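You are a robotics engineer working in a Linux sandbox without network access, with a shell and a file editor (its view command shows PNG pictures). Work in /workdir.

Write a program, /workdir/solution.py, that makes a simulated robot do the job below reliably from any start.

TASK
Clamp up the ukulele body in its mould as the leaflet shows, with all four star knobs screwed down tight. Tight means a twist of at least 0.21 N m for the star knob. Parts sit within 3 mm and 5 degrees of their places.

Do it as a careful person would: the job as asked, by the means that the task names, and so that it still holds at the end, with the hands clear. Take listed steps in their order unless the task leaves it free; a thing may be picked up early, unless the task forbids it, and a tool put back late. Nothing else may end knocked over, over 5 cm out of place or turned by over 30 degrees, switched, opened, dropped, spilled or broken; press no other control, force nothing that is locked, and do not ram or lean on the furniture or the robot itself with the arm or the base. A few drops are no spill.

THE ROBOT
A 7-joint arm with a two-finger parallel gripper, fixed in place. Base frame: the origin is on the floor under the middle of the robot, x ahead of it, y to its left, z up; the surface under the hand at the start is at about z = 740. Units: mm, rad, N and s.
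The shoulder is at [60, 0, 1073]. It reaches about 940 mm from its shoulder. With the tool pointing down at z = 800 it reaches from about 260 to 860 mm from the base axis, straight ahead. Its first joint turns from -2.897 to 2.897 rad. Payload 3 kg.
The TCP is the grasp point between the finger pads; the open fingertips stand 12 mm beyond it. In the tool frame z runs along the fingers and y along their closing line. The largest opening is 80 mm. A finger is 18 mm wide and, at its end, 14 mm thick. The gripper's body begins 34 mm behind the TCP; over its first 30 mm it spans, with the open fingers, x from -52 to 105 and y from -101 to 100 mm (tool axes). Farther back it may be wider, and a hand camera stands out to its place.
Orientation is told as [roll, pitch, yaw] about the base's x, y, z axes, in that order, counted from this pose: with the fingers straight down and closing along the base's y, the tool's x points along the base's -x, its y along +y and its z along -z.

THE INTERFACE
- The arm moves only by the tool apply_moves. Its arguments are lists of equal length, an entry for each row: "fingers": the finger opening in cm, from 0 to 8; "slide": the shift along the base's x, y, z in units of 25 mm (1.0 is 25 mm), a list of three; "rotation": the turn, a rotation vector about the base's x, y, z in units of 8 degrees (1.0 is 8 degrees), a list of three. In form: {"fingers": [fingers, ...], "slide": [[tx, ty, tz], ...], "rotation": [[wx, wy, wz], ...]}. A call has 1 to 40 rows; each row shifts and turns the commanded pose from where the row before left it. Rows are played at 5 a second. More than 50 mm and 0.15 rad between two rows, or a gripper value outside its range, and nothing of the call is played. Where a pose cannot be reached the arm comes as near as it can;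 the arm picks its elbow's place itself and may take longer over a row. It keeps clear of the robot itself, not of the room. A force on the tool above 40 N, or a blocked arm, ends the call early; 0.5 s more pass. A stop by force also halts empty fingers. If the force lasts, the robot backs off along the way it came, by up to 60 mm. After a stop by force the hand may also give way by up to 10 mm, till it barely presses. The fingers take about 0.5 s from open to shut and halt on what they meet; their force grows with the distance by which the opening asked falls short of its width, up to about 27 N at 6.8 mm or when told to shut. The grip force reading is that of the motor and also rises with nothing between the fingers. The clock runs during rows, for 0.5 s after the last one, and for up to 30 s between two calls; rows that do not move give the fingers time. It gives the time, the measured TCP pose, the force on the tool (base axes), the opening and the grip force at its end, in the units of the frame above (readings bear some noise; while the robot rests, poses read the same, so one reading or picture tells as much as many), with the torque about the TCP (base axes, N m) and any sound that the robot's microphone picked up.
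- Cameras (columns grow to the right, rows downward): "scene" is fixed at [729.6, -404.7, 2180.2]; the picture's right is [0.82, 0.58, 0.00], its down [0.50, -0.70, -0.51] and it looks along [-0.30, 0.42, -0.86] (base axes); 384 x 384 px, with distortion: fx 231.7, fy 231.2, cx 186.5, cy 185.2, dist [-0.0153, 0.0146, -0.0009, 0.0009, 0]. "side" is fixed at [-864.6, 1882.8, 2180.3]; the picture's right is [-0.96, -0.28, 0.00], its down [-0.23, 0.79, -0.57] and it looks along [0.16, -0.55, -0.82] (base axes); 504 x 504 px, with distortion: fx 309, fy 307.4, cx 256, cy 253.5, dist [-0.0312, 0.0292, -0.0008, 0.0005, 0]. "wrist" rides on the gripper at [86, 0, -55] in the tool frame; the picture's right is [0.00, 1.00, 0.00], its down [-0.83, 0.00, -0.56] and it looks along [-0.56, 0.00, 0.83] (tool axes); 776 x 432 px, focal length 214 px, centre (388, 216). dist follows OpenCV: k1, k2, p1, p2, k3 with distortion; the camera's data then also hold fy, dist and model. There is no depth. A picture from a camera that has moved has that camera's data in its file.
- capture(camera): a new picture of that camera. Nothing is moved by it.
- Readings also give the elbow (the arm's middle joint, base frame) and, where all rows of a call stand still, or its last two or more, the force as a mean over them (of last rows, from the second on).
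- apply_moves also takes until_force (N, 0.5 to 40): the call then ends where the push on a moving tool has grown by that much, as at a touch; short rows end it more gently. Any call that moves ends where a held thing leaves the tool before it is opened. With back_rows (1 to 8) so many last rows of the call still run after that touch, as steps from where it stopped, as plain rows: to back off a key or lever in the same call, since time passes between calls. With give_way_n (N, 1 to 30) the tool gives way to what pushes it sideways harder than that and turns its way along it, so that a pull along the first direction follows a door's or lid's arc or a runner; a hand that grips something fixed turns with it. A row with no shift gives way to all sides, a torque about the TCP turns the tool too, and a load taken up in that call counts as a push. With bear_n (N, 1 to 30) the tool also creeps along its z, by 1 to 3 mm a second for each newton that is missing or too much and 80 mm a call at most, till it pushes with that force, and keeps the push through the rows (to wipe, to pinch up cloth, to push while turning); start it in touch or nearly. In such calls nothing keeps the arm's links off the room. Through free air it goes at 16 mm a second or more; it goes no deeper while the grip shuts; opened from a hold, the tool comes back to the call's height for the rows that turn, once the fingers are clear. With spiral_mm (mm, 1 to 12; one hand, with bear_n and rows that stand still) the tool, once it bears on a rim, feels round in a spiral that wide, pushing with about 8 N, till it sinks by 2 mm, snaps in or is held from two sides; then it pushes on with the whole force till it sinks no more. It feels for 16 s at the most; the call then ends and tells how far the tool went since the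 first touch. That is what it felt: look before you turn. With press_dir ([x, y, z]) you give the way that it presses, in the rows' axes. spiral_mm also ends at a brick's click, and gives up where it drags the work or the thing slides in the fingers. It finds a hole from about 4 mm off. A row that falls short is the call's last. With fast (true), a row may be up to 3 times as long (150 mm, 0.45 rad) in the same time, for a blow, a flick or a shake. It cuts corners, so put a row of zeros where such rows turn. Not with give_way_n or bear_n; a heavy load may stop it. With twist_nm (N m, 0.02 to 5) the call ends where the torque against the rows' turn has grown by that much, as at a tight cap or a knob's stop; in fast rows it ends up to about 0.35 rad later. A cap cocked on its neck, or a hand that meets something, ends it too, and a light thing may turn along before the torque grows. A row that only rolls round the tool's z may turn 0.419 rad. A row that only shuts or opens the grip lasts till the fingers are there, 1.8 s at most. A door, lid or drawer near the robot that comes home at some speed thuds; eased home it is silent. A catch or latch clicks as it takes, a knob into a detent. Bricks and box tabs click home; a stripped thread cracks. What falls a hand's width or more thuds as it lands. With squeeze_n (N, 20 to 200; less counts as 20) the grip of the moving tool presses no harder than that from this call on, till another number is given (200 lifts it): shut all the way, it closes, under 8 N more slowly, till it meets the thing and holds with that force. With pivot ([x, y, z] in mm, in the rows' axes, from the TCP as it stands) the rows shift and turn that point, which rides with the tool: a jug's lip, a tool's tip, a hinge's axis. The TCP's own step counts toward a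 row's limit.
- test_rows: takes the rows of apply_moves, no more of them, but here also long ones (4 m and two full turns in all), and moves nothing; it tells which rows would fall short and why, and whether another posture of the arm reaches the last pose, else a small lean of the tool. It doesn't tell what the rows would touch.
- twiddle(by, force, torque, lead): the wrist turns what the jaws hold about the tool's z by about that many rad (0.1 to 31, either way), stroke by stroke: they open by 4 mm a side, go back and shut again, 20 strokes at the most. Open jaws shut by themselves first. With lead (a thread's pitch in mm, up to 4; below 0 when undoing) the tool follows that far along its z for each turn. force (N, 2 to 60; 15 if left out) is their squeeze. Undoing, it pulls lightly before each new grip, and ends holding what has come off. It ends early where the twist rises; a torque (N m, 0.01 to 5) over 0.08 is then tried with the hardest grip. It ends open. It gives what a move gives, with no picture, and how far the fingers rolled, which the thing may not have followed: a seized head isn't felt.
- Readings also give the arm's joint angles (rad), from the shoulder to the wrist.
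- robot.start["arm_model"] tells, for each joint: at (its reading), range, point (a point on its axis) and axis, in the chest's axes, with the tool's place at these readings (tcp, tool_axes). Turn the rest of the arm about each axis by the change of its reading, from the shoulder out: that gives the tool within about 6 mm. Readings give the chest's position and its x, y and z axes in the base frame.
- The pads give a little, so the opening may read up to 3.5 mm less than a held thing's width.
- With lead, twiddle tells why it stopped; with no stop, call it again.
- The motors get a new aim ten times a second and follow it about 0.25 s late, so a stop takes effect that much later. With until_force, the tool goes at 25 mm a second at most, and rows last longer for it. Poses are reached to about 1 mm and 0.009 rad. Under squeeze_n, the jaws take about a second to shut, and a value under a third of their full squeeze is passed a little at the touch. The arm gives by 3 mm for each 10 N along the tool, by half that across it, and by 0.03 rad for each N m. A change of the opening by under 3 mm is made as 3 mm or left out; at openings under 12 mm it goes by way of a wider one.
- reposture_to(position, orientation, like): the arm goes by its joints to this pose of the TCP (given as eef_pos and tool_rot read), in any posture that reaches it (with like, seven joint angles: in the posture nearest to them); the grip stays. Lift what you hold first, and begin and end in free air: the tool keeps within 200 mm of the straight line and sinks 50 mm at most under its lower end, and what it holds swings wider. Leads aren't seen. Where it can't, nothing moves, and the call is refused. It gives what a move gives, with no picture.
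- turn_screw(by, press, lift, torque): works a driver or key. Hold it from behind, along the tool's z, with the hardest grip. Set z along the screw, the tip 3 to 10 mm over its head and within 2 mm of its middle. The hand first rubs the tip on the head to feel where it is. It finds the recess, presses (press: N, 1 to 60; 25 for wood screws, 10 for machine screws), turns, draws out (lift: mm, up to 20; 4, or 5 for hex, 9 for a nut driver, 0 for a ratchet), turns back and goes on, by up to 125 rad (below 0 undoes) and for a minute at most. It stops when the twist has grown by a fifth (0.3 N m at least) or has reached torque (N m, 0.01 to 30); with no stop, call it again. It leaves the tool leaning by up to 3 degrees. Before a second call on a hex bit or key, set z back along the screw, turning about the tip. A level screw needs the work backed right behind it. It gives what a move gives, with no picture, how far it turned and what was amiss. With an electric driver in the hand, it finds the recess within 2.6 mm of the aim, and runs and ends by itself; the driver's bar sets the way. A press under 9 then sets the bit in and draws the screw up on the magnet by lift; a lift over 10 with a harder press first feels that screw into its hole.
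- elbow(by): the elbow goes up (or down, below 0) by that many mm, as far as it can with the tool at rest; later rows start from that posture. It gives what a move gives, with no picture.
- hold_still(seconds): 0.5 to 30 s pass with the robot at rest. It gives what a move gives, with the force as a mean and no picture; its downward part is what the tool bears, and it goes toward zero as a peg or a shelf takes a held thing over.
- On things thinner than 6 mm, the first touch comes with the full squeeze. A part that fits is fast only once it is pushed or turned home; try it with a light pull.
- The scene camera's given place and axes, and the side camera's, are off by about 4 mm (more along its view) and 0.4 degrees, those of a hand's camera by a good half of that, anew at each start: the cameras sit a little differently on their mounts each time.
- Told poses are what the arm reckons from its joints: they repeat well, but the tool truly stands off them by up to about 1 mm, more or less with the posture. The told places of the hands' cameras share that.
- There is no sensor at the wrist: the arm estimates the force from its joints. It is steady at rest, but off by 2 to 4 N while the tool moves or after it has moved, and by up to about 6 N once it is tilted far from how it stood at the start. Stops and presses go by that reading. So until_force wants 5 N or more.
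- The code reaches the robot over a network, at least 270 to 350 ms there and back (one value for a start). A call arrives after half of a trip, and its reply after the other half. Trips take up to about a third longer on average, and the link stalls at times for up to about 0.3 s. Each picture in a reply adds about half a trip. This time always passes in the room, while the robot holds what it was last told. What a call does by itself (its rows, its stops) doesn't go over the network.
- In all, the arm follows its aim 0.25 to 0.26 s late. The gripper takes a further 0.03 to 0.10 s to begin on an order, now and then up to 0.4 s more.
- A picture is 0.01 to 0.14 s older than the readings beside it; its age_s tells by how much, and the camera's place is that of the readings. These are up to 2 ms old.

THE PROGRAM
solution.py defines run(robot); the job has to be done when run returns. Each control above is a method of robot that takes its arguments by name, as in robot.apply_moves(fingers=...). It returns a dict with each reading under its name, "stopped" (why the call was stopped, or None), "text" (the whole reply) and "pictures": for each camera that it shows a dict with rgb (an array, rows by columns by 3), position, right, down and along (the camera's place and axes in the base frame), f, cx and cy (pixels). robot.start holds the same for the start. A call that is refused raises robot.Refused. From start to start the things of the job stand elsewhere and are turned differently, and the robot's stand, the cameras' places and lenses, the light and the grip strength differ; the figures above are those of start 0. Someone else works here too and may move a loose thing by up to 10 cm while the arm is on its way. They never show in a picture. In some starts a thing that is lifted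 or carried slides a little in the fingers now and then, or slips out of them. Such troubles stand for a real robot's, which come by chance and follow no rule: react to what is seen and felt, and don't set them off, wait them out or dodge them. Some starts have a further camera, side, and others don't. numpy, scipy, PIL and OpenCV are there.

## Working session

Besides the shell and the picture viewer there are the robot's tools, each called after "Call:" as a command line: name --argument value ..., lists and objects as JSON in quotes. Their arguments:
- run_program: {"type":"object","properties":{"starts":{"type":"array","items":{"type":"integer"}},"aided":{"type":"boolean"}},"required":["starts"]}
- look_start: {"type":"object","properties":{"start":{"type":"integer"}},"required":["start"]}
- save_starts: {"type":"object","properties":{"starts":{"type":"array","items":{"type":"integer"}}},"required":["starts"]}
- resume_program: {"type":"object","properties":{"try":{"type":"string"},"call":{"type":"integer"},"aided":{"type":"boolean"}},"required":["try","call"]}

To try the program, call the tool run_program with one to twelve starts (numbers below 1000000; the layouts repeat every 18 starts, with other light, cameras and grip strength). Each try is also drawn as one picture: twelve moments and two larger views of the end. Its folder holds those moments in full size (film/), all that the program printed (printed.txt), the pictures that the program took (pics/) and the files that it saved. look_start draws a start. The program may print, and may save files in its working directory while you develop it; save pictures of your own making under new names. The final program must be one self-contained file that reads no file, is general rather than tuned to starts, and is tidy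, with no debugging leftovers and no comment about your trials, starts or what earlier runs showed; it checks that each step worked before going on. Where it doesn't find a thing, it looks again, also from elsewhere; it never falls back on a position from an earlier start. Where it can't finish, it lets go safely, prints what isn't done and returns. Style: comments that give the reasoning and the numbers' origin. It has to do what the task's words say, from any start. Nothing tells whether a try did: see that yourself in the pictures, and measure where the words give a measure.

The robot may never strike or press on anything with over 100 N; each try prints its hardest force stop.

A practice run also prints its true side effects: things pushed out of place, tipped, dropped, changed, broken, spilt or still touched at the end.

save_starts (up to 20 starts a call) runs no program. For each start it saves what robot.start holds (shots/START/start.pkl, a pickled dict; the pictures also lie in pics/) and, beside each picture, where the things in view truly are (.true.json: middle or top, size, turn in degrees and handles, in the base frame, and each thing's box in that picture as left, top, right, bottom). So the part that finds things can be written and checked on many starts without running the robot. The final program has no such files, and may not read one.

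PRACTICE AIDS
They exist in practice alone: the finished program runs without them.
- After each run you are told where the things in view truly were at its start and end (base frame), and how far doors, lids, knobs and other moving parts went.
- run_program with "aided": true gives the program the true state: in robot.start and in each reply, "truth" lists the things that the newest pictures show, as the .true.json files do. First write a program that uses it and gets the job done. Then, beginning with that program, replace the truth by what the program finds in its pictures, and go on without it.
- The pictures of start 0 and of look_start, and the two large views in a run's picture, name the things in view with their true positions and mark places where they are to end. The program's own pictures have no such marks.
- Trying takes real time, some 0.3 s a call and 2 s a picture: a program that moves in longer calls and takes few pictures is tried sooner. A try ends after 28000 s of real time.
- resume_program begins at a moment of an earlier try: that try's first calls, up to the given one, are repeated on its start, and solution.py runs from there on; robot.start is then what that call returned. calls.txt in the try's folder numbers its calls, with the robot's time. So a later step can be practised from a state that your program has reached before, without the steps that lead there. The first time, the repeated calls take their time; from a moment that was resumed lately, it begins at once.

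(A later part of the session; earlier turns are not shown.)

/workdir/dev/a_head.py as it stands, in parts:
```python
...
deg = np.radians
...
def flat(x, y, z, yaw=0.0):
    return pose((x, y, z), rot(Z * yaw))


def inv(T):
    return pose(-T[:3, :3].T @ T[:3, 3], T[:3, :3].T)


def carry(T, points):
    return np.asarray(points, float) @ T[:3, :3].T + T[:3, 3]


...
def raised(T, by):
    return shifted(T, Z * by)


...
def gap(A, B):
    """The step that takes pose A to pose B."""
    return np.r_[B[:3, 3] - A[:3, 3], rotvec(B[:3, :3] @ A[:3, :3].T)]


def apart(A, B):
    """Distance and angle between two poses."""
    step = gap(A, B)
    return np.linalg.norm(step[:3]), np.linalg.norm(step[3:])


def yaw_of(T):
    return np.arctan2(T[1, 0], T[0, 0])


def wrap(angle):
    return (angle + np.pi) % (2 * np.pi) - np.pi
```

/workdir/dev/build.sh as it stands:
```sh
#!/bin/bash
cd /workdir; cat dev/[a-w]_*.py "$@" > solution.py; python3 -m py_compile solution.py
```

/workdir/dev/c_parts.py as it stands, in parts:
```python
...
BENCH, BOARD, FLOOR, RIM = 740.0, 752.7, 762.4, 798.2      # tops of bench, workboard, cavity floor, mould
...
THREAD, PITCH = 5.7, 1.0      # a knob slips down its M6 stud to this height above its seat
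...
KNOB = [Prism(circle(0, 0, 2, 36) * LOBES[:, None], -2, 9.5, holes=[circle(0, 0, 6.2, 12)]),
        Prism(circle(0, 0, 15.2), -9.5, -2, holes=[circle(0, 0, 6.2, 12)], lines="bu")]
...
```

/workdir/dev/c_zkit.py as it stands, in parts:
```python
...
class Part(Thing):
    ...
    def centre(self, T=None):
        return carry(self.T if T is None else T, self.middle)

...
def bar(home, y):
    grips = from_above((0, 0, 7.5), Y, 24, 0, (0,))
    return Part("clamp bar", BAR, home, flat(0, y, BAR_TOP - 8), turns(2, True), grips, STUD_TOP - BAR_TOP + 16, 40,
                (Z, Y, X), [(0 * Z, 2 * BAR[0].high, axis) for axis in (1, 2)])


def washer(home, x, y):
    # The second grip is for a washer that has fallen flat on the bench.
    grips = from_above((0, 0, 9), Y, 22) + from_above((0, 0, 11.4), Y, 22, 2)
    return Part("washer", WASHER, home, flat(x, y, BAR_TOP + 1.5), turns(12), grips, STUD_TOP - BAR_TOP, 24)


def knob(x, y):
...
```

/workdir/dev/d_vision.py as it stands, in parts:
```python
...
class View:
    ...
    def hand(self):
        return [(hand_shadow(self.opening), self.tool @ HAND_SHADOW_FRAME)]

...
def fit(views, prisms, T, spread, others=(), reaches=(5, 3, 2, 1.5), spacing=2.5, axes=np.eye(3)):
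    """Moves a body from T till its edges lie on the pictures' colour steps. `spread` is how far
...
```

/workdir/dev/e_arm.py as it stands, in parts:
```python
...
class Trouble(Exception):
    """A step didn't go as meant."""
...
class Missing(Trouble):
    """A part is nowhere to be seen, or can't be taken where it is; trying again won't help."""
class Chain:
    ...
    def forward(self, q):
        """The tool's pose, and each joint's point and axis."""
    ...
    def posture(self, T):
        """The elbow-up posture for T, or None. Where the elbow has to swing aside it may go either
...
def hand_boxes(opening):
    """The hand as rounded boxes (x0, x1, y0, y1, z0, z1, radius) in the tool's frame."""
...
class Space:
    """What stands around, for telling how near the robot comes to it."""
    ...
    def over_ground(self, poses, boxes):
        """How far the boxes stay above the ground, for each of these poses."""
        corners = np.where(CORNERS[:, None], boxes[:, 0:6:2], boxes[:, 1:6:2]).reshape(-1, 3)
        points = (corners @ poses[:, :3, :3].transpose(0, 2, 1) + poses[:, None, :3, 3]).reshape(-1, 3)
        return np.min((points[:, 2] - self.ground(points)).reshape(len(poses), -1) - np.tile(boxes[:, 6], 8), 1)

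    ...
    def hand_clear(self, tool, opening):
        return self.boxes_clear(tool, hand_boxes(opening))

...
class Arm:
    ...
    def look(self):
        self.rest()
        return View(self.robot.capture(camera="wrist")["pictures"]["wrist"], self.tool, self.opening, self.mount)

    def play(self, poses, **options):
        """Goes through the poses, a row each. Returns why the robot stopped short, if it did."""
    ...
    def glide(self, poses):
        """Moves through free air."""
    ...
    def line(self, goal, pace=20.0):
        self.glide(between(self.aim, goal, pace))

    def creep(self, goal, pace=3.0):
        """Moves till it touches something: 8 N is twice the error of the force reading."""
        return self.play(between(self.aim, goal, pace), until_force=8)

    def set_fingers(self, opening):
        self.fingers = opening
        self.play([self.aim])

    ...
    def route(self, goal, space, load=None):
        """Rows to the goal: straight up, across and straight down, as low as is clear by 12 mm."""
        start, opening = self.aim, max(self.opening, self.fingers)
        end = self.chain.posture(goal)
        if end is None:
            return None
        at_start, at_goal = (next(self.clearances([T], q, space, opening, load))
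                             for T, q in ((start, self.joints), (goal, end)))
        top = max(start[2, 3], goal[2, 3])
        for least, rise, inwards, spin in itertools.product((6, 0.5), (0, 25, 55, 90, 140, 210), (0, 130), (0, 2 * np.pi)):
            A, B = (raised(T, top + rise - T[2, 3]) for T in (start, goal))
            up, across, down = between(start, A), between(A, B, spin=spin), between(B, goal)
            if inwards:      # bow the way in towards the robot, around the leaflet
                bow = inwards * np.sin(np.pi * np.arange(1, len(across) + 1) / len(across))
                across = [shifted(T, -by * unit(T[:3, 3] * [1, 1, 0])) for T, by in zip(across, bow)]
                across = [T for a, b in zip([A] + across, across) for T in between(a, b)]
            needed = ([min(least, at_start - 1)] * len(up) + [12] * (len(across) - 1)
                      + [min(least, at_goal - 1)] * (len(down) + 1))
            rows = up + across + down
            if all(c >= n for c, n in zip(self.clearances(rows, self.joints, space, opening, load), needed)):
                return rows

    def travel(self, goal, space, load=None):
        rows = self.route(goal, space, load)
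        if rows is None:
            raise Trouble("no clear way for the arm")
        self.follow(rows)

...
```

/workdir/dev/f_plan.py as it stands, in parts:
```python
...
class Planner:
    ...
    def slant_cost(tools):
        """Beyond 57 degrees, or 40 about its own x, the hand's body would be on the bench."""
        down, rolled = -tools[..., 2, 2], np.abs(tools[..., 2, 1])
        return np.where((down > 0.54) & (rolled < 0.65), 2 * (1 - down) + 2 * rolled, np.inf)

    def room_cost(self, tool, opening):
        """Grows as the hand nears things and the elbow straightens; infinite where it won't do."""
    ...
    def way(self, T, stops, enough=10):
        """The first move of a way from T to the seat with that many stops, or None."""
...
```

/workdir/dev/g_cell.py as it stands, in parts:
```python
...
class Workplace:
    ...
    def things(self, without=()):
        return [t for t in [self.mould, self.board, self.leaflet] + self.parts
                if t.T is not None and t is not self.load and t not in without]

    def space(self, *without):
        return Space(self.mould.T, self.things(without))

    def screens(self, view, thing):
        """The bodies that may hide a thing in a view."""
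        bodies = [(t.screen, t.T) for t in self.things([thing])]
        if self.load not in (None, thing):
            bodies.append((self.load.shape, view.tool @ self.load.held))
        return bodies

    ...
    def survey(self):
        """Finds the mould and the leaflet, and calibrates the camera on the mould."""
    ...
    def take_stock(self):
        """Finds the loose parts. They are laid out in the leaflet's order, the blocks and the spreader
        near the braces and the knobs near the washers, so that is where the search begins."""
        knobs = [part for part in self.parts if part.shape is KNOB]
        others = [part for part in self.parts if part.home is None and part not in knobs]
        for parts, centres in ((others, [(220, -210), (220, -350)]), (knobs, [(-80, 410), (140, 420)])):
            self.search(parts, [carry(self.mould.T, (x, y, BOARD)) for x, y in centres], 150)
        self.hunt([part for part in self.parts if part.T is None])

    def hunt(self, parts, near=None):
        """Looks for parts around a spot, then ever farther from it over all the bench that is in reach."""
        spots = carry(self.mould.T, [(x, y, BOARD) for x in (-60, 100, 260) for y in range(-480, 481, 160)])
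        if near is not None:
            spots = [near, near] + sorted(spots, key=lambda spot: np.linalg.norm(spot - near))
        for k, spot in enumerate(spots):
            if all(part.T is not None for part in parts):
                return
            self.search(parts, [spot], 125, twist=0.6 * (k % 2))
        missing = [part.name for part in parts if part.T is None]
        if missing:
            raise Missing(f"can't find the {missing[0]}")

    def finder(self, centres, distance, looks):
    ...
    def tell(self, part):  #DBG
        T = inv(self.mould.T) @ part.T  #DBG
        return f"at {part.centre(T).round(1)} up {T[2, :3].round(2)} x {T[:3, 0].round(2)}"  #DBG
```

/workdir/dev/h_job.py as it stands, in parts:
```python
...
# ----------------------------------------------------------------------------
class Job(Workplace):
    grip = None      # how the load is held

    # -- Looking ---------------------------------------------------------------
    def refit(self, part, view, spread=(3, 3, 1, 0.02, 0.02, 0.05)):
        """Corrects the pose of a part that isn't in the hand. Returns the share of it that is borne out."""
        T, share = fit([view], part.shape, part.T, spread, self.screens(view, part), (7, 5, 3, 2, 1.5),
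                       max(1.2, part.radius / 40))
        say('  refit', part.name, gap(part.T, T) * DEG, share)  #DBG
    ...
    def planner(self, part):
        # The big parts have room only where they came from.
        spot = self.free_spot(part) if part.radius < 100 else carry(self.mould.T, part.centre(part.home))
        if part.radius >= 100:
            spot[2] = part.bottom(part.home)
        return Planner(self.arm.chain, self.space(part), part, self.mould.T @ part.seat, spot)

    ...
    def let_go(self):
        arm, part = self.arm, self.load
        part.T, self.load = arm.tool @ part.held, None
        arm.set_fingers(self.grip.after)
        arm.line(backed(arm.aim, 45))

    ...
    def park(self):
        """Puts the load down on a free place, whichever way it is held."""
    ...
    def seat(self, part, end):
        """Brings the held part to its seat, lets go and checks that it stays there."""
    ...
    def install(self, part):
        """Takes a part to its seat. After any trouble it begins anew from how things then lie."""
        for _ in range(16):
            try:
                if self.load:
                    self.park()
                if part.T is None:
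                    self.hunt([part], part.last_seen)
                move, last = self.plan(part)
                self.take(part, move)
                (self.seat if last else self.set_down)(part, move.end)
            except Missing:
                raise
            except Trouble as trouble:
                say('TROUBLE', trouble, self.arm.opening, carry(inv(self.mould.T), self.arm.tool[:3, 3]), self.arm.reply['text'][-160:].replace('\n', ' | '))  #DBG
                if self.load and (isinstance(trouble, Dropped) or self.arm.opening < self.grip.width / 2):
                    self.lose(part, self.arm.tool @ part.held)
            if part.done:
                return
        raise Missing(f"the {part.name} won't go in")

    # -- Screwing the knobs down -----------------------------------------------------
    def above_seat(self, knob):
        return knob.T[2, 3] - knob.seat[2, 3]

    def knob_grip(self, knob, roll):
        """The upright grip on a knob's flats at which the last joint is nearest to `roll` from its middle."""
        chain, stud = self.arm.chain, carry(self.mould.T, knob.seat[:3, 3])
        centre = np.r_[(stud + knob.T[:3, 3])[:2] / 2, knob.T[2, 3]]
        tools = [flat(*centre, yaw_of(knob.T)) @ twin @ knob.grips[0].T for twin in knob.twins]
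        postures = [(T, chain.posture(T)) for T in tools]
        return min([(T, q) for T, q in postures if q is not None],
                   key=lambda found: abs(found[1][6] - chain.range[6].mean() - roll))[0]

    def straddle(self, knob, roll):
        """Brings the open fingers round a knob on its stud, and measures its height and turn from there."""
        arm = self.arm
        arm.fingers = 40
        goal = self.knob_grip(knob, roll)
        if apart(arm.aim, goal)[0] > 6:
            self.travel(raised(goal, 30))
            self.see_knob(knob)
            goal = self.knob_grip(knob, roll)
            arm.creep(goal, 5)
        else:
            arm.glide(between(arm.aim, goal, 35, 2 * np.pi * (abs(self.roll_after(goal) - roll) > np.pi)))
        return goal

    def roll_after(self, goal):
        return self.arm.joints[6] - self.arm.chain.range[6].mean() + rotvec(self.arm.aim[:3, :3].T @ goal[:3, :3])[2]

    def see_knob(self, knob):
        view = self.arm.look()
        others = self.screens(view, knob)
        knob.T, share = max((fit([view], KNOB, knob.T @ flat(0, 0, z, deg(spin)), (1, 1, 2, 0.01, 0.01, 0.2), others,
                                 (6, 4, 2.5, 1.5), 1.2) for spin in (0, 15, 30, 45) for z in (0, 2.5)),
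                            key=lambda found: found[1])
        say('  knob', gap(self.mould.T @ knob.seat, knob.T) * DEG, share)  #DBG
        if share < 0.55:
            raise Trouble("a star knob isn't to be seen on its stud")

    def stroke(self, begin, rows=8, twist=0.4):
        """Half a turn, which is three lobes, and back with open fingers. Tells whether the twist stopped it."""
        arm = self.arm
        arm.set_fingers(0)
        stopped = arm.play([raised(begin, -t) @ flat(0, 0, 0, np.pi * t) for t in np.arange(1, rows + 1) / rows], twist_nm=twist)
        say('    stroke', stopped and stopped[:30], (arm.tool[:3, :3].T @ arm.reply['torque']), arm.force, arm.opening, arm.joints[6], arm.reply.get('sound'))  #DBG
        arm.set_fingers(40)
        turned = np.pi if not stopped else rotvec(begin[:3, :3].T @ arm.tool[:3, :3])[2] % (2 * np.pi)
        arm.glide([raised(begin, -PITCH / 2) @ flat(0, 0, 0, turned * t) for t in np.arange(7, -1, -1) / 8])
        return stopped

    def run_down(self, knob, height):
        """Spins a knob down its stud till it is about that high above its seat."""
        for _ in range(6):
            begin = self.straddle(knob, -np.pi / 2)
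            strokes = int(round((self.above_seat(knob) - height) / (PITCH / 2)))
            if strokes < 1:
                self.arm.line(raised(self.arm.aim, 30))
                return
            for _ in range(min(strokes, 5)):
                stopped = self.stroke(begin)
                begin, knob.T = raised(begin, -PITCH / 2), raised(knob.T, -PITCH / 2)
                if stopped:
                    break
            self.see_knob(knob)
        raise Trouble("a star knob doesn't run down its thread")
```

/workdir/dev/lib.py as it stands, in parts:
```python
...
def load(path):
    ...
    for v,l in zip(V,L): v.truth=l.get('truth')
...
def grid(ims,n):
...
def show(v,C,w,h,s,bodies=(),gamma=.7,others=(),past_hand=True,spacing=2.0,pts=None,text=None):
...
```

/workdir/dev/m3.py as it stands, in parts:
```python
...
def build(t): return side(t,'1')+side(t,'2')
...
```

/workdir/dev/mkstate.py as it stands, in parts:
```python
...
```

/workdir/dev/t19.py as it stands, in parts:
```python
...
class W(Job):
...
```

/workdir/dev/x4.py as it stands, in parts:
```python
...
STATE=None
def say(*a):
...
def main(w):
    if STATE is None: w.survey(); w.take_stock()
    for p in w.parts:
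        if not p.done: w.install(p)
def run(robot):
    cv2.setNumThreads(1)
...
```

```bash
cd /workdir; python3 - <<'EOF'
def sub(f,a,b):
    s=open(f).read(); assert a in s,(f,a); open(f,'w').write(s.replace(a,b,1))
s=open('dev/h_job.py').read()
s=s[:s.index('    # -- Screwing the knobs down')]+'''    # -- Screwing the knobs down -----------------------------------------------------
    def straddle(self, knob):
        """Brings the open fingers round a knob on its stud, with the wrist wound back a quarter turn
        from its middle. The axis is taken halfway between the stud as surveyed and the knob as seen."""
        arm, stud = self.arm, carry(self.mould.T, knob.seat[:3, 3])
        upright = flat(*(stud + knob.T[:3, 3])[:2] / 2, knob.T[2, 3], yaw_of(knob.T))
        postures = [(T, arm.chain.posture(T)) for T in upright @ knob.twins @ knob.grips[0].T]
        goal = min([(T, q) for T, q in postures if q is not None],
                   key=lambda found: abs(found[1][6] - arm.chain.range[6].mean() + np.pi / 2))[0]
        arm.fingers = 40
        self.travel(raised(goal, 30))
        if arm.creep(goal, 6) and apart(goal, arm.tool)[0] > 3:
            raise Trouble("the fingers don't get round a star knob")
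        return goal

    def stroke(self, begin, angle, rows):
        """Turns the knob, pressing a little so that its thread takes, and goes back with open fingers.
        Tells whether the twist stopped it."""
        arm = self.arm
        arm.set_fingers(0)
        stopped = arm.play([raised(begin, -0.4 * a) @ flat(0, 0, 0, a) for a in angle * np.arange(1, rows + 1) / rows],
                           twist_nm=TWIST)
        say('    stroke', stopped and stopped[:30], (arm.tool[:3, :3].T @ arm.reply['torque']), arm.force, arm.opening, arm.joints[6], [k for k in arm.reply if 'sound' in k or 'hear' in k])  #DBG
        gripped, turned = arm.opening > 20, wrap(yaw_of(begin) - yaw_of(arm.tool) - angle / 2) + angle / 2
        arm.set_fingers(40)
        back = int(abs(turned) / 0.4) + 1
        arm.glide([raised(begin, -PITCH * turned / (2 * np.pi)) @ flat(0, 0, 0, turned * k / back) for k in range(back)[::-1]])
        return bool(stopped and gripped and "torque" in stopped)

    def wind(self, knob, strokes, angle=np.pi, rows=8):
        """Gives a knob so many strokes, or fewer if the twist stops one. Half a turn is three lobes, so
        the fingers meet its flats again. Returns whether it stopped, and its height above its seat."""
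        arm, begin, stopped = self.arm, self.straddle(knob), False
        while strokes and not stopped:
            strokes, stopped = strokes - 1, self.stroke(begin, angle, rows)
            begin, knob.T = (raised(T, -PITCH * angle / (2 * np.pi) * (not stopped)) for T in (begin, knob.T))
        view = arm.look()
        arm.line(raised(arm.aim, 30))
        others = self.screens(view, knob)
        # It may have stayed behind, if its thread didn't take at once.
        T, share = max((fit([view], KNOB, knob.T @ flat(0, 0, z, deg(spin)), (1, 1, 2, 0.01, 0.01, 0.2), others,
                            (6, 4, 2.5, 1.5), 1.2) for spin in (0, 15, 30, 45) for z in (0, 2.5)),
                       key=lambda found: found[1])
        say('  knob', gap(self.mould.T @ knob.seat, T) * DEG, share)  #DBG
        if share < 0.55:
            raise Trouble("a star knob isn't to be seen on its stud")
        knob.T = T
        return stopped, T[2, 3] - knob.seat[2, 3]

    def run_down(self, knob):
        """Spins a knob down to just above its washer. Any further and it would lever the bar about
        the soundboard's edge, lifting the other end above the start of the thread."""
        height = knob.T[2, 3] - knob.seat[2, 3]
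        for _ in range(6):
            if height < 2.2:
                return
            _, height = self.wind(knob, int(np.clip(round((height - 1.7) / (PITCH / 2)), 1, 6)))
        raise Trouble("a star knob doesn't run down its thread")

    def tighten(self):
        """Goes crosswise round the knobs, a turn at a time, till the twist has stopped each. Then each
        must stop a slow twelfth of a turn as well, and be seen down on its washer."""
        knobs = [self.parts[k] for k in (-4, -1, -3, -2)]
        loose = knobs
        for _ in range(10):
            if loose:
                loose = [knob for knob in loose if not self.wind(knob, 2, rows=16)[0]]
                continue
            tries = [self.wind(knob, 1, np.pi / 6, 10) for knob in knobs]
            loose = [knob for knob, (stopped, height) in zip(knobs, tries) if not stopped or height > 1.8]
            if not loose:
                return
        raise Trouble("a star knob doesn't come tight")

    # -- The whole -------------------------------------------------------------------
    def persist(self, step, *arguments):
        """Does a step with empty fingers, and again if it goes wrong."""
        for left in (2, 1, 0):
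            try:
                return step(*arguments)
            except Trouble as trouble:
                say('TROUBLE', trouble)  #DBG
                if not left:
                    raise
                self.withdraw(40)

    def withdraw(self, height):
        """Puts down what is held, opens the fingers and lifts the hand."""
        if self.load:
            try:
                self.park()
            except Trouble:
                # Lowered till it touches, it is at least not dropped.
                self.arm.creep(raised(self.arm.aim, BENCH - self.arm.aim[2, 3]), 5)
                self.let_go()
        self.arm.set_fingers(max(self.arm.fingers, 40))
        self.arm.creep(raised(self.arm.aim, height), 5)

    def work(self):
        self.persist(self.survey)
        self.persist(self.take_stock)
        self.assemble()

    def assemble(self):
        for part in self.parts:
            if not part.done:
                self.install(part)
            if part.shape is KNOB:
                self.persist(self.run_down, part)
        self.persist(self.tighten)


'''
open('dev/h_job.py','w').write(s)
sub('dev/h_job.py','''class Job(Workplace):''','''# The twist that ends a stroke. The arm's torque reading strays by up to 0.2 N m, which
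# still leaves more than the 0.21 N m that the task asks for.
TWIST = 0.45


class Job(Workplace):''')
sub('dev/e_arm.py','''        for least, rise, inwards, spin in itertools.product((6, 0.5), (0, 25, 55, 90, 140, 210), (0, 130), (0, 2 * np.pi)):
''','''        ways = list(itertools.product((6, 0.5), (0, 25, 55, 90, 140, 210), (0, 130), (0, 2 * np.pi)))
        if load:      # a bow may take it past the bench's edge, so it is the last resort
            ways.sort(key=lambda way: way[2])
        for least, rise, inwards, spin in ways:
''')
sub('dev/g_cell.py','''        self.hunt([part for part in self.parts if part.T is None])
''','''        # A part that is still missing may be hidden by another; it is hunted again when its turn comes.
        self.hunt([part for part in self.parts if part.T is None])
''')
sub('dev/g_cell.py','''        missing = [part.name for part in parts if part.T is None]
        if missing:
            raise Missing(f"can't find the {missing[0]}")
''','')
sub('dev/h_job.py','''                    self.hunt([part], part.last_seen)
''','''                    self.hunt([part], part.last_seen)
                if part.T is None:
                    raise Missing(f"can't find the {part.name}")
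''')
sub('dev/x4.py','''    if STATE is None: w.survey(); w.take_stock()
    for p in w.parts:
        if not p.done: w.install(p)
''','''    (w.work if STATE is None else w.assemble)(); w.withdraw(100); print('done')
''')
EOF
cat > dev/x6.py <<'EOF'

def main(w):
    global TWIST
    arm=w.arm; w.assemble(); p=w.parts[15]
    say('STRIP TEST')
    for k in range(8):
        begin=w.straddle(p); arm.set_fingers(0)
        for j in range(4):
            arm.play([arm.aim@flat(0,0,0,a) for a in (0.04,0.08,0.12,0.12,0.12)]); t=arm.reply['text']
            say('   +',(arm.tool[:3,:3].T@arm.reply['torque']),arm.opening,gap(arm.aim,arm.tool)[5]*57.3,t[t.find('chest axes')+60:][-120:].replace('\n','|'))
        arm.set_fingers(40); v=arm.look(); arm.line(raised(arm.aim,30))
        p.T,s=max((fit([v],KNOB,p.T@flat(0,0,0,deg(spin)),(1,1,2,.01,.01,.2),w.screens(v,p),(6,4,2.5,1.5),1.2) for spin in (0,-15,-30)),key=lambda f:f[1])
        say('  knob',gap(w.mould.T@p.seat,p.T)*DEG,s)
EOF
dev/build.sh dev/x4.py dev/xs.py dev/x6.py
```

```text
(no output)
```

Call:
resume_program --try "018_start15" --call 436

```text
start 15: the program ran to its end; ended at 1785 s after 506 calls; force stops 0; side effects: none; picture: runs/021_start15/film.png
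truly, at the start (base frame, mm): bent side middle [636.0, 109.0, 778.0], turned -135.0 degrees; bent side middle [555.0, 190.0, 778.0], turned -135.0 degrees; neck block middle [770.0, 347.0, 765.0], turned -113.0 degrees; tail block middle [690.0, 378.0, 778.0], turned 98.0 degrees; waist spreader middle [804.0, 251.0, 765.0], turned -166.0 degrees; medium brace middle [801.0, 153.0, 766.0], turned -45.0 degrees; short brace middle [742.0, 212.0, 766.0], turned 45.0 degrees; long brace middle [674.0, 26.0, 766.0], turned -45.0 degrees; soundboard middle [228.0, 564.0, 768.0], turned 45.0 degrees; clamp bar middle [506.0, 463.0, 787.0], turned 45.0 degrees; clamp bar middle [542.0, 500.0, 787.0], turned 45.0 degrees; thick washer middle [83.0, 581.0, 764.0], turned -45.0 degrees; thick washer middle [133.0, 631.0, 764.0], turned -45.0 degrees; thick washer middle [182.0, 680.0, 764.0], turned -45.0 degrees; thick washer middle [232.0, 730.0, 764.0], turned -45.0 degrees; star knob middle [-2.0, 561.0, 762.0], turned -64.0 degrees
truly, at the end (base frame, mm): bent side middle [425.0, 382.0, 787.0], turned -45.0 degrees; bent side middle [365.0, 322.0, 787.0], turned -45.0 degrees; waist spreader middle [415.0, 333.0, 774.0], turned 135.0 degrees; soundboard middle [396.0, 351.0, 813.0], turned -45.0 degrees; clamp bar middle [356.0, 391.0, 822.0], turned -45.0 degrees; clamp bar middle [448.0, 300.0, 822.0], turned -45.0 degrees; thick washer middle [429.0, 463.0, 832.0], turned -137.0 degrees; thick washer middle [284.0, 319.0, 832.0], turned -16.0 degrees; thick washer middle [520.0, 371.0, 832.0], turned -135.0 degrees; thick washer middle [375.0, 227.0, 832.0], turned -15.0 degrees; star knob middle [283.0, 319.0, 843.0], turned 178.0 degrees; star knob middle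 [429.0, 464.0, 843.0], turned -149.0 degrees; star knob middle [521.0, 372.0, 843.0], turned -96.0 degrees; star knob middle [375.0, 227.0, 843.0], turned 26.0 degrees; mould workboard middle [428.0, 385.0, 759.0], turned -45.0 degrees; body mould middle [395.0, 352.0, 800.0], turned -45.0 degrees
```

```bash
cd /workdir; grep -n "TROUBLE\|Traceback" runs/021_start15/log.txt; grep "stroke\|  knob\|STRIP\|   +" runs/021_start15/log.txt | sed -e 's/stopped in //' -e 's/the torque g//' | cut -c1-190 | tail -76
```

```text
[25 c703 410s]     stroke None [-0.07 -0.05 -0.07] [-1.9  0.3 -0.9] 25.8 0.92 []
[25 c707 418s]     stroke None [ 0.13 -0.18 -0.17] [-1.7  1.2 -1.4] 25.8 0.91 []
[26 c712 422s]   knob [ 1.05 -0.91  2.05 -0.55  0.09 58.84] 0.86
[26 c716 432s]     stroke None [ 0.15 -0.12 -0.15] [-5.4 -2.   3.2] 25.8 1.03 []
[26 c720 445s]     stroke None [ 0.15 -0.03 -0.04] [-3.5  2.   2.4] 25.8 1.04 []
[27 c725 449s]   knob [  1.07  -0.68   0.87   0.19  -0.71 -61.62] 0.84
[27 c729 460s]     stroke None [-0.04  0.08 -0.14] [-6.9  1.1  4.9] 25.8 0.92 []
[27 c733 472s]     stroke None [ 0.23 -0.12 -0.21] [-3.   4.1  1.1] 25.8 0.91 []
[28 c738 475s]   knob [ 1.35 -0.76  0.96 -0.75  0.07 58.83] 0.82
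[28 c742 486s]     stroke None [ 0.11 -0.08 -0.19] [-2.5  1.1  5. ] 25.8 1.25 []
[28 c746 498s]     stroke None [ 0.14  0.   -0.15] [-3.5  3.9  1.2] 25.8 1.24 []
[29 c751 501s]   knob [  1.24  -0.94   1.06   0.06   0.05 120.12] 0.81
[29 c755 512s]     stroke None [ 0.15 -0.15 -0.17] [-1.7  1.1  4.6] 25.8 0.81 []
[29 c759 525s]     stroke None [ 0.11 -0.21 -0.09] [-4.9 -0.8  2. ] 25.8 0.8 []
[30 c764 529s]   knob [  1.38  -0.86   0.87  -0.36  -0.65 121.22] 0.82
[30 c768 540s]     stroke None [-0.01 -0.22  0.01] [-4.7  0.9  1.1] 25.8 1.1 []
[30 c772 550s]     stroke row 7:  [0.19 0.39 0.08] [-2.3  3.2  0.7] 25.8 -0.73 []
[31 c777 556s]   knob [ 1.29 -0.99  0.07 -0.16 -0.61 -5.35] 0.83
[31 c781 567s]     stroke None [ 0.26 -0.19 -0.21] [-4.5  0.   2.2] 25.8 0.92 []
[31 c785 576s]     stroke row 8:  [-0.18  0.31  0.16] [1.5 2.  0.1] 25.8 -0.87 []
[32 c790 579s]   knob [ 1.2  -0.67  0.02 -0.32  0.12 41.71] 0.87
[32 c795 591s]     stroke None [ 0.36 -0.18 -0.23] [-1.8  1.5  3.4] 25.8 1.23 []
[32 c799 596s]     stroke row 3:  [-0.2   0.37 -0.06] [-1.1  2.3 -0.5] 25.8 -1.43 []
[33 c804 600s]   knob [  0.94  -1.06   0.     0.45   0.2  152.85] 0.76
[33 c808 609s]     stroke None [ 0.26 -0.04 -0.5 ] [-1.1  0.6  3.9] 25.8 0.83 []
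[33 c812 616s]     stroke row 3:  [-0.37  0.16 -0.33] [-1.2  1.   1.5] 25.8 -1.65 []
[34 c817 619s]   knob [  1.25  -0.32   0.37  -0.12  -0.61 158.49] 0.8
[34 c821 623s]     stroke row 2:  [-0.48  0.22 -0.11] [-0.2  3.4  0.4] 25.8 -1.67 []
[35 c826 626s]   knob [ 1.34 -0.64  0.29 -0.28 -0.52 54.67] 0.84
[35 c830 629s]     stroke row 2:  [-0.45 -0.01 -0.16] [0.3 3.2 0.3] 25.8 -1.91 []
[36 c835 633s]   knob [  1.25  -1.28   0.18  -0.49  -0.08 101.5 ] 0.87
[36 c840 641s]     stroke row 9:  [-0.06  0.25  0.1 ] [-2.4  0.4  1.4] 25.8 -2.13 []
[37 c845 644s]   knob [   1.42   -0.58    0.12   -0.14   -0.38 -166.26] 0.85
[37 c849 648s]     stroke row 2:  [-0.34  0.14 -0.23] [-2.7  1.9  0.6] 25.8 -2.69 []
[38 c854 651s]   knob [  1.49  -0.07   0.3   -0.54  -0.6  159.04] 0.87
[38 c854 651s] STRIP TEST
[38 c858 655s]    + [ 0.04  0.27 -0.63] 26.9 1.01 1, -0.0001, 1.0]]
[38 c859 658s]    + [ 0.1  -0.05 -0.66] 28.2 0.78 001, 1.0]]
[38 c860 660s]    + [-0.05 -0.06 -0.52] 29.2 0.78 001, 1.0]]
[38 c861 662s]    + [-0.19  0.12 -0.34] 29.6 0.55 0]]
[39 c865 664s]   knob [ 0.63 -0.86 -0.28 -0.15 -0.37 52.96] 0.87
[39 c869 669s]    + [ 0.13  0.01 -0.49] 27.2 0.94 0]]
[39 c870 671s]    + [-0.06  0.26 -0.59] 28.6 0.71 0]]
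[39 c871 674s]    + [ 0.18 -0.05 -0.38] 29.2 0.65 0]]
[39 c872 676s]    + [ 0.16 -0.06 -0.48] 29.6 0.65 001, 1.0]]
[40 c876 678s]   knob [ 1.42 -0.57  0.14  0.02 -0.33 51.17] 0.86
[40 c880 683s]    + [-0.01  0.02 -0.54] 27.2 0.84 0]]
[40 c881 685s]    + [ 0.23 -0.04 -0.37] 28.6 0.73 0]]
[40 c882 687s]    + [-0.35 -0.16 -0.43] 29.2 0.56 0]]
[40 c883 690s]    + [ 0.26  0.14 -0.37] 29.6 0.33 0]]
[41 c887 692s]   knob [ 1.55 -0.34  0.38  0.19 -0.42 49.94] 0.87
[41 c891 697s]    + [-0.37  0.05 -0.62] 27.2 0.53 0.0, 1.0]]
[41 c892 699s]    + [ 0.14  0.03 -0.46] 28.6 0.64 0.0, 1.0]]
[41 c893 701s]    + [-0.69  0.03 -0.64] 29.2 0.41 01, 0.0001, 1.0]]
[41 c894 703s]    + [-0.04  0.3  -0.24] 29.6 0.47 01, 0.0001, 1.0]]
[42 c898 707s]   knob [ 1.43 -0.64 -0.05 -0.05 -0.12 50.87] 0.85
[42 c902 711s]    + [-0.59 -0.09 -0.84] 26.9 1.02 0]]
[42 c903 713s]    + [ 0.04  0.22 -0.37] 28.2 0.68 0]]
[42 c904 715s]    + [ 0.07  0.21 -0.45] 29.2 0.74 0]]
[42 c905 718s]    + [-0.3   0.04 -0.33] 29.6 0.56 0]]
[43 c909 720s]   knob [ 1.71 -0.61  0.19  0.12 -0.22 48.31] 0.88
[43 c913 724s]    + [-0.08  0.06 -0.59] 27.2 1.07 0]]
[43 c914 726s]    + [-0.18  0.07 -0.79] 28.6 0.95 0]]
[43 c915 729s]    + [-0.41 -0.13 -0.35] 29.2 0.84 0]]
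[43 c916 731s]    + [-0.16  0.17 -0.23] 29.6 0.38 0]]
[44 c920 734s]   knob [ 1.35 -0.77  0.07 -0.08  0.   48.95] 0.85
[44 c924 738s]    + [-0.13  0.22 -0.62] 26.9 1.11 0]]
[44 c925 741s]    + [-0.47 -0.05 -0.49] 28.2 0.94 0]]
[44 c926 743s]    + [-0.36 -0.27 -0.28] 28.9 0.99 0]]
[44 c927 745s]    + [-0.31  0.02 -0.31] 29.6 0.88 0]]
[45 c931 748s]   knob [ 1.86 -0.76  0.24  0.11 -0.19 46.07] 0.85
[45 c935 752s]    + [-0.09  0.12 -0.46] 27.2 0.73 0.0, 1.0]]
[45 c936 755s]    + [-0.07  0.08 -0.47] 28.6 1.02 001, 1.0]]
[45 c937 758s]    + [ 0.08  0.1  -0.32] 29.2 0.56 1, -0.0001, 1.0]]
[45 c938 760s]    + [-0.2  -0.03 -0.51] 29.6 0.33 0]]
[46 c942 762s]   knob [ 1.56 -0.61 -0.11 -0.09 -0.07 46.86] 0.86
```

```bash
cd /workdir; python3 - <<'EOF'
def sub(f,a,b):
    s=open(f).read(); assert a in s,(f,a); open(f,'w').write(s.replace(a,b,1))
f='dev/h_job.py'
sub(f,'''        Tells whether the twist stopped it."""
        arm = self.arm
        arm.set_fingers(0)
        stopped = arm.play([raised(begin, -0.4 * a) @ flat(0, 0, 0, a) for a in angle * np.arange(1, rows + 1) / rows],
                           twist_nm=TWIST)
''','''        Tells whether the knob held back: the twist ended the stroke, or the lobes forced the jaws apart,
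        which with their 15 mm lever takes 0.3 N m even of a weak grip of 20 N."""
        arm = self.arm
        arm.set_fingers(0)
        width = arm.opening
        stopped = arm.play([raised(begin, -0.4 * a) @ flat(0, 0, 0, a) for a in angle * np.arange(1, rows + 1) / rows],
                           twist_nm=TWIST)
''')
sub(f,'''        gripped, turned = arm.opening > 20, wrap(yaw_of(begin) - yaw_of(arm.tool) - angle / 2) + angle / 2
''','''        held_back = width > 20 and ("torque" in (stopped or "") or arm.opening > width + 1.5)
        turned = wrap(yaw_of(begin) - yaw_of(arm.tool) - angle / 2) + angle / 2
''')
sub(f,'''        return bool(stopped and gripped and "torque" in stopped)''','''        return held_back''')
sub(f,''', [k for k in arm.reply if 'sound' in k or 'hear' in k])  #DBG''',''')  #DBG''')
sub(f,'''or fewer if the twist stops one. Half a turn is three lobes, so
        the fingers meet its flats again. Returns whether it stopped, and its height above its seat."""''','''or fewer if it holds back. Half a turn is three lobes, so the
        fingers meet its flats again. Returns whether it held back, and its height above its seat."""''')
sub(f,'''        """Goes crosswise round the knobs, a turn at a time, till the twist has stopped each. Then each
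        must stop a slow twelfth of a turn as well, and be seen down on its washer."""''','''        """Goes crosswise round the knobs, a stroke at a time, till each has held back. Then each must
        hold back a short slow stroke as well, and be seen down on its washer. Both strokes end between
        two flats, where slipping jaws show."""''')
sub(f,'for _ in range(10):\n            if loose:','for _ in range(14):\n            if loose:')
sub(f,'self.wind(knob, 2, rows=16)[0]','self.wind(knob, 1, deg(200), 16)[0]')
sub(f,'self.wind(knob, 1, np.pi / 6, 10)','self.wind(knob, 1, deg(25), 8)')
EOF
(timeout 560 python3 dev/t19.py 0 1 2 3 4 5 6 7 8 > v/o1.txt 2>&1 &) ; timeout 560 python3 dev/t19.py 9 10 11 12 13 14 15 16 17 > v/o2.txt 2>&1; sleep 15; cat v/o1.txt v/o2.txt
```

```text
0  neck b:2 c7.4 t[0 0] 8s; tail b:2 c9.5 t[0 0] 5s; waist :2 c8.8 t[45 45] 3s; medium:0 c5.0 t[0 0] 0s; star k:1 c6.5 t[18 19] 2s; star k:1 c6.0 t[19 36] 2s;
1  tail b:2 c9.9 t[0 0] 6s; medium:0 c5.1 t[0 0] 0s; star k:1 c6.2 t[18 18] 4s; star k:1 c6.4 t[18 19] 2s;
2  waist :NONE 8s; medium:0 c5.2 t[0 0] 0s;
3  tail b:2 c13.4 t[36 36] 5s; medium:0 c5.0 t[0 0] 0s;
4  medium:0 c5.2 t[0 0] 0s; star k:1 c4.3 t[18 18] 3s; star k:NONE 8s;
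5  tail b:2 c9.9 t[1 0] 5s; medium:0 c5.1 t[0 0] 0s;
6  tail b:0 c5.5 t[12 12] 0s; medium:0 c5.3 t[0 0] 0s; star k:1 c5.2 t[19 18] 4s;
9  waist :2 c8.3 t[36 54] 3s; medium:0 c5.1 t[0 0] 0s; star k:1 c6.3 t[18 18] 6s; star k:NONE 8s;
10  waist :3 c12.1 t[0 0] 7s; medium:0 c5.1 t[0 0] 0s; star k:1 c6.6 t[13  8] 2s;
11  waist :NONE 9s; medium:0 c5.1 t[0 0] 0s; star k:1 c6.6 t[18 19] 1s;
12  medium:0 c5.0 t[0 0] 0s;
13  waist :NONE 9s; medium:0 c5.5 t[0 0] 0s; washer:NONE 2s; star k:1 c8.7 t[15 37] 1s; star k:NONE 10s;
14  tail b:2 c10.0 t[0 0] 5s; medium:0 c5.1 t[0 0] 0s; clamp :1 c5.1 t[0 0] 4s; star k:1 c6.2 t[18 18] 5s;
15  medium:0 c5.1 t[0 0] 0s; star k:1 c8.4 t[31 37] 2s;
16  medium:0 c5.0 t[0 0] 0s;
17  medium:0 c5.0 t[0 0] 0s; star k:1 c6.6 t[36  1] 1s;
```

```bash
cd /workdir; sleep 20; tail -2 v/o1.txt; cat > dev/t23.py <<'EOF'
exec(open('/workdir/dev/t19.py').read().split("if __name__")[0])
ALL=pickle.load(open('/workdir/dev/alltruth.pkl','rb'))
for i in map(int,sys.argv[1:]):
    w=W(i); M=w.mould.T; print('layout',i,'leaflet',(inv(M)@w.leaflet.T)[:2,3].round(),round(np.degrees(yaw_of(inv(M)@w.leaflet.T))))
    for k,p in enumerate(w.parts):
        if p.home is None:
            if p.T is None: print('  ',k,p.name,'missing',[(carry(inv(M),t['centre']).round(),t['tilt']) for t in ALL[i] if t['name']==p.name]); continue
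            print('  ',k,p.name[:6],w.tell(p),'r',round(np.linalg.norm((p.centre()-w.arm.chain.shoulder)[:2])))
EOF
python3 dev/t23.py 2 4 9 11 13
```

```text
6  tail b:0 c5.5 t[12 12] 0s; medium:0 c5.3 t[0 0] 0s; star k:1 c5.2 t[19 18] 4s;
7  neck b:2 c8.8 t[18 18] 6s; tail b:2 c9.9 t[0 0] 5s; medium:0 c5.1 t[0 0] 0s; clamp :NONE 36s;
layout 2 leaflet [274.  -1.] -2
   2 neck b at [ 181.4 -228.2  777.2] up [ 0. -0.  1.] x [-0.55  0.83  0.  ] r 718
   3 tail b at [ 265.1 -297.9  764.5] up [-0.  0.  1.] x [ 0.98  0.2  -0.  ] r 822
   4 waist  at [ 260.2 -377.7  749.3] up [ 0.  1. -0.] x [-0.22  0.98  0.  ] r 854
   15 star k at [135.3 423.3 762.2] up [-0.  0.  1.] x [ 1.    0.05 -0.  ] r 731
   16 star k at [ -6.  422.7 762.2] up [-0.  0.  1.] x [ 0.7  -0.71 -0.  ] r 615
   17 star k at [-99.8 387.3 762.2] up [-0.  0.  1.] x [ 0.99 -0.14 -0.  ] r 520
   18 star k at [-39.9 473.7 749.5] up [-0.  0.  1.] x [ 1.   -0.08 -0.  ] r 623
layout 4 leaflet [289.  51.] -2
   2 neck b at [ 260.1 -278.3  764.5] up [-0.  0.  1.] x [-0.33  0.95 -0.  ] r 820
   3 tail b at [ 251.8 -349.3  764.5] up [-0. -0.  1.] x [ 0.33  0.94 -0.  ] r 837
   4 waist  at [ 198.  -315.1  764.7] up [ 0. -0. -1.] x [ 0.18 -0.98  0.  ] r 774
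   15 star k at [-123.5  402.2  762.2] up [-0. -0.  1.] x [ 0.88  0.48 -0.  ] r 577
   16 star k at [-71.3 428.8 762.2] up [-0. -0.  1.] x [ 0.82  0.58 -0.  ] r 633
   17 star k at [123.6 478.2 749.5] up [-0. -0.  1.] x [ 0.69  0.72 -0.  ] r 812
   18 star k at [252.1 421.4 751.9] up [-0.   0.8  0.6] x [ 0.62  0.78 -0.  ] r 887
layout 9 leaflet [281.  55.] -1
   2 neck b at [ 258.8 -253.4  764.5] up [-0.  0.  1.] x [ 0.87  0.49 -0.  ] r 782
   3 tail b at [ 199.6 -225.4  777.2] up [-0. -0.  1.] x [ 0.94 -0.33 -0.  ] r 717
   4 waist  at [ 270.  -344.5  749.3] up [-0.  1. -0.] x [ 0.02  1.   -0.  ] r 824
   15 star k at [198.3 455.9 762.2] up [-0. -0.  1.] x [ 1.   -0.03 -0.  ] r 829
   16 star k at [ -9.8 431.4 762.2] up [-0. -0.  1.] x [ 0.97 -0.24 -0.  ] r 651
   17 star k at [-71.7 478.3 749.5] up [-0. -0.  1.] x [ 0.97 -0.23 -0.  ] r 642
   18 star k at [-138.8  496.4  749.5] up [ 0. -0. -1.] x [-0.84  0.55  0.  ] r 616
layout 11 leaflet [279.   3.] -3
   2 neck block missing [(array([ 288., -229.,  764.]), 90)]
   3 tail b at [ 215.2 -371.1  777.2] up [-0.  0.  1.] x [ 0.8  0.6 -0. ] r 787
   4 waist  at [ 225.  -167.3  764.7] up [-0. -0.  1.] x [-0.26  0.97 -0.  ] r 727
   15 star k at [ 69.9 522.5 749.5] up [-0. -0.  1.] x [ 0.99 -0.14 -0.  ] r 772
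   16 star k at [-88.4 424.2 762.2] up [-0. -0.  1.] x [ 0.97 -0.24 -0.  ] r 591
   17 star k at [-135.2  414.3  762.2] up [-0. -0.  1.] x [ 1.    0.05 -0.  ] r 553
   18 star k at [ 30.4 486.9 753.1] up [ 0.87  0.5  -0.  ] x [-0.5   0.01  0.87] r 719
layout 13 leaflet [303.   6.] 2
   2 neck b at [ 157.1 -245.9  777.2] up [-0. -0.  1.] x [ 0.92  0.4  -0.  ] r 759
   3 tail b at [ 221.  -149.1  777.2] up [-0. -0.  1.] x [ 0.86  0.52 -0.  ] r 799
   4 waist  at [ 268.1 -320.3  749.3] up [-0.  1.  0.] x [ 0.26  0.97 -0.  ] r 888
   15 star k at [-77.  475.8 749.5] up [-0. -0.  1.] x [ 1.    0.05 -0.  ] r 698
   16 star k at [-140.   481.5  749.5] up [0. 0. 1.] x [0.83 0.56 0.  ] r 660
   17 star k at [-154.8  457.5  754.9] up [-0.97  0.26  0.04] x [-0.13 -0.22 -0.97] r 632
   18 star k at [153.1 478.5 753.4] up [0. 1. 0.] x [-0.99  0.14  0.  ] r 877
```

```bash
cd /workdir; tail -1 v/o1.txt; cat > dev/t24.py <<'EOF'
exec(open('/workdir/dev/t19.py').read().split("if __name__")[0])
i,k=map(int,sys.argv[1:3]); w=W(i)
for p in w.parts[:k]: p.T=w.mould.T@p.seat
p=w.parts[k]; P=w.planner(p); c=w.arm.chain
q=c.rest; T,pts,ax=c.forward(q); print('links',np.linalg.norm(pts[3]-pts[1]),np.linalg.norm(pts[5]-pts[3]),carry(inv(T),pts[5]),carry(inv(T),pts[6]),c.range[3])
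import collections
R=collections.Counter(); ok=[]
for g in p.holds:
    for S in p.T@p.twins:
        t=S@g.T
        if np.isinf(P.slant_cost(t)): continue
        key=(round(np.degrees(np.arccos(min(1,-t[2,2])))), 'camup' if t[2,0]>0 else 'camdn')
        r='ground' if P.space.over_ground(t[None],hand_boxes(g.before))[0]<.8 else 'hand' if P.space.hand_clear(t,g.before)<.8 else 'reach' if c.posture(t) is None else 'room' if np.isinf(P.room_cost(t,g.before)) else 'OK'
        R[key+(r,)]+=1
for k_ in sorted(R): print(k_,R[k_],end='; ')
print(); print([ (S[2,:3].round(1).tolist(), [bool(P.way(S,n,1)) for n in (0,1,2)]) for S in P.staged[::max(1,len(P.staged)//8)]])
EOF
python3 dev/t24.py 9 18 & python3 dev/t24.py 11 4 > v/o2.txt; wait; cat v/o2.txt
```

```text
8  tail b:0 c6.8 t[24 24] 0s; medium:0 c5.0 t[0 0] 0s; clamp :NONE 62s; star k:NONE 7s; star k:1 c6.4 t[5 1] 2s;
links 326.60107164551687 392.7996690426305 [  85.51  -20.71 -207.02] [  -0.     -0.05 -100.  ] [0.1  3.04]
(0, 'camdn', 'OK') 18; (0, 'camdn', 'ground') 36; (0, 'camup', 'OK') 12; (0, 'camup', 'ground') 36; (0, 'camup', 'reach') 6; (18, 'camdn', 'ground') 108; (18, 'camup', 'ground') 108; (36, 'camdn', 'ground') 108; (36, 'camup', 'ground') 108; (45, 'camdn', 'ground') 108; (45, 'camup', 'ground') 108; (54, 'camdn', 'ground') 108; (54, 'camup', 'ground') 108; 
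[([0.0, 0.0, 1.0], [True, True, True]), ([0.0, 1.0, 0.0], [False, True, True]), ([0.0, 1.0, 0.0], [False, True, True]), ([0.0, 1.0, 0.0], [False, True, True]), ([0.0, 1.0, 0.0], [False, True, True]), ([0.0, 0.0, -1.0], [False, False, False]), ([0.0, 0.8, 0.6], [True, True, True]), ([0.0, 0.8, 0.6], [True, True, True]), ([0.0, 0.8, 0.6], [False, True, True]), ([0.0, 0.8, 0.6], [True, True, True])]
links 326.61105308914443 392.82856311627853 [  78.74  -39.23 -206.99] [   0.01   -0.04 -100.  ] [0.1  3.04]
(0, 'camdn', 'ground') 40; (0, 'camdn', 'hand') 62; (0, 'camup', 'ground') 40; (0, 'camup', 'hand') 62; (12, 'camdn', 'hand') 4; (12, 'camup', 'hand') 4; (18, 'camdn', 'ground') 80; (18, 'camdn', 'hand') 80; (18, 'camup', 'ground') 80; (18, 'camup', 'hand') 80; (24, 'camdn', 'hand') 4; (24, 'camup', 'hand') 4; (36, 'camdn', 'ground') 40; (36, 'camdn', 'hand') 48; (36, 'camup', 'ground') 40; (36, 'camup', 'hand') 48; (45, 'camdn', 'ground') 64; (45, 'camdn', 'hand') 8; (45, 'camup', 'ground') 40; (45, 'camup', 'hand') 32; (54, 'camdn', 'ground') 72; (54, 'camup', 'ground') 40; (54, 'camup', 'hand') 32; 
[([0.0, 0.0, 1.0], [True, True, True]), ([0.0, 0.0, 1.0], [True, True, True]), ([0.0, 0.0, 1.0], [True, True, True]), ([0.0, 1.0, 0.0], [False, False, True]), ([0.0, 1.0, 0.0], [False, False, True]), ([0.0, 1.0, 0.0], [False, False, True]), ([1.0, 0.0, 0.0], [False, True, True]), ([1.0, 0.0, 0.0], [False, True, True]), ([1.0, 0.0, 0.0], [False, True, True])]
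```

```bash
cd /workdir; cat > dev/t25.py <<'EOF'
exec(open('/workdir/dev/t19.py').read().split("if __name__")[0])
i,k=map(int,sys.argv[1:3]); w=W(i); M=w.mould.T
for p in w.parts[:k]: p.T=w.mould.T@p.seat
p=w.parts[k]; P=w.planner(p); c=w.arm.chain; out=[]
for g in p.holds:
    for S in p.T@p.twins:
        t=S@g.T
        if np.isinf(P.slant_cost(t)) or P.space.over_ground(t[None],hand_boxes(g.before))[0]<.8: continue
        out.append((P.space.hand_clear(t,g.before),t,g))
out.sort(key=lambda o:-o[0])
for cl,t,g in out[:40:8]:
    print(round(cl,1),(inv(M)@t)[:3,3],(inv(M)@t)[:3,2],(inv(M)@t)[:3,0],[(x.name,round(Space(M,[x]).hand_clear(t,g.before),1)) for x in w.things([p]) if Space(M,[x]).hand_clear(t,g.before)<=cl+.01][:2])
EOF
python3 dev/t25.py 11 4; python3 - <<'EOF'
import pickle,numpy as np
exec(open('/workdir/dev/lib.py').read())
ALL=pickle.load(open('/workdir/dev/alltruth.pkl','rb')); V,M=survey(11)
for t in ALL[11]:
    if t['name'] in('waist spreader','neck block','tail block'): print(t['name'],carry(inv(M),t['centre']),t['yaw'],t['tilt'],t['size'])
ims=[show(V[k],carry(M,(240,-200,760)),500,400,2.2,text=k) for k in (7,8,9)]
cv2.imwrite('/workdir/v/a.png',grid(ims,3))
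EOF
```

```text
0.0 [ 212.58 -120.16  779.55] [ 0.08 -0.3  -0.95] [ 0.24 -0.92  0.31] [('clamp bar', np.float64(0.0))]
-0.5 [ 212.58 -120.16  773.55] [ 0.08 -0.3  -0.95] [ 0.24 -0.92  0.31] [('l', np.float64(-0.5))]
-2.2 [ 237.82 -215.84  778.46] [-0.21  0.78 -0.59] [-0.15  0.57  0.81] [('l', np.float64(-2.2))]
-2.5 [ 212.81 -121.05  779.7 ] [ 0. -0. -1.] [-0.26  0.97 -0.  ] [('l', np.float64(-2.5))]
-3.7 [ 218.46 -142.46  779.13] [ 0.15 -0.57 -0.81] [ 0.21 -0.78  0.59] [('m', np.float64(-3.7))]
neck block [ 287.98 -228.75  764.  ] 144.0 90 [22.0, 44.0, 49.0]
tail block [ 215.94 -371.63  778.  ] -8.0 0 [14.0, 36.0, 49.0]
waist spreader [ 225.71 -166.56  765.  ] -120.0 0 [19.0, 96.0, 24.0]
```

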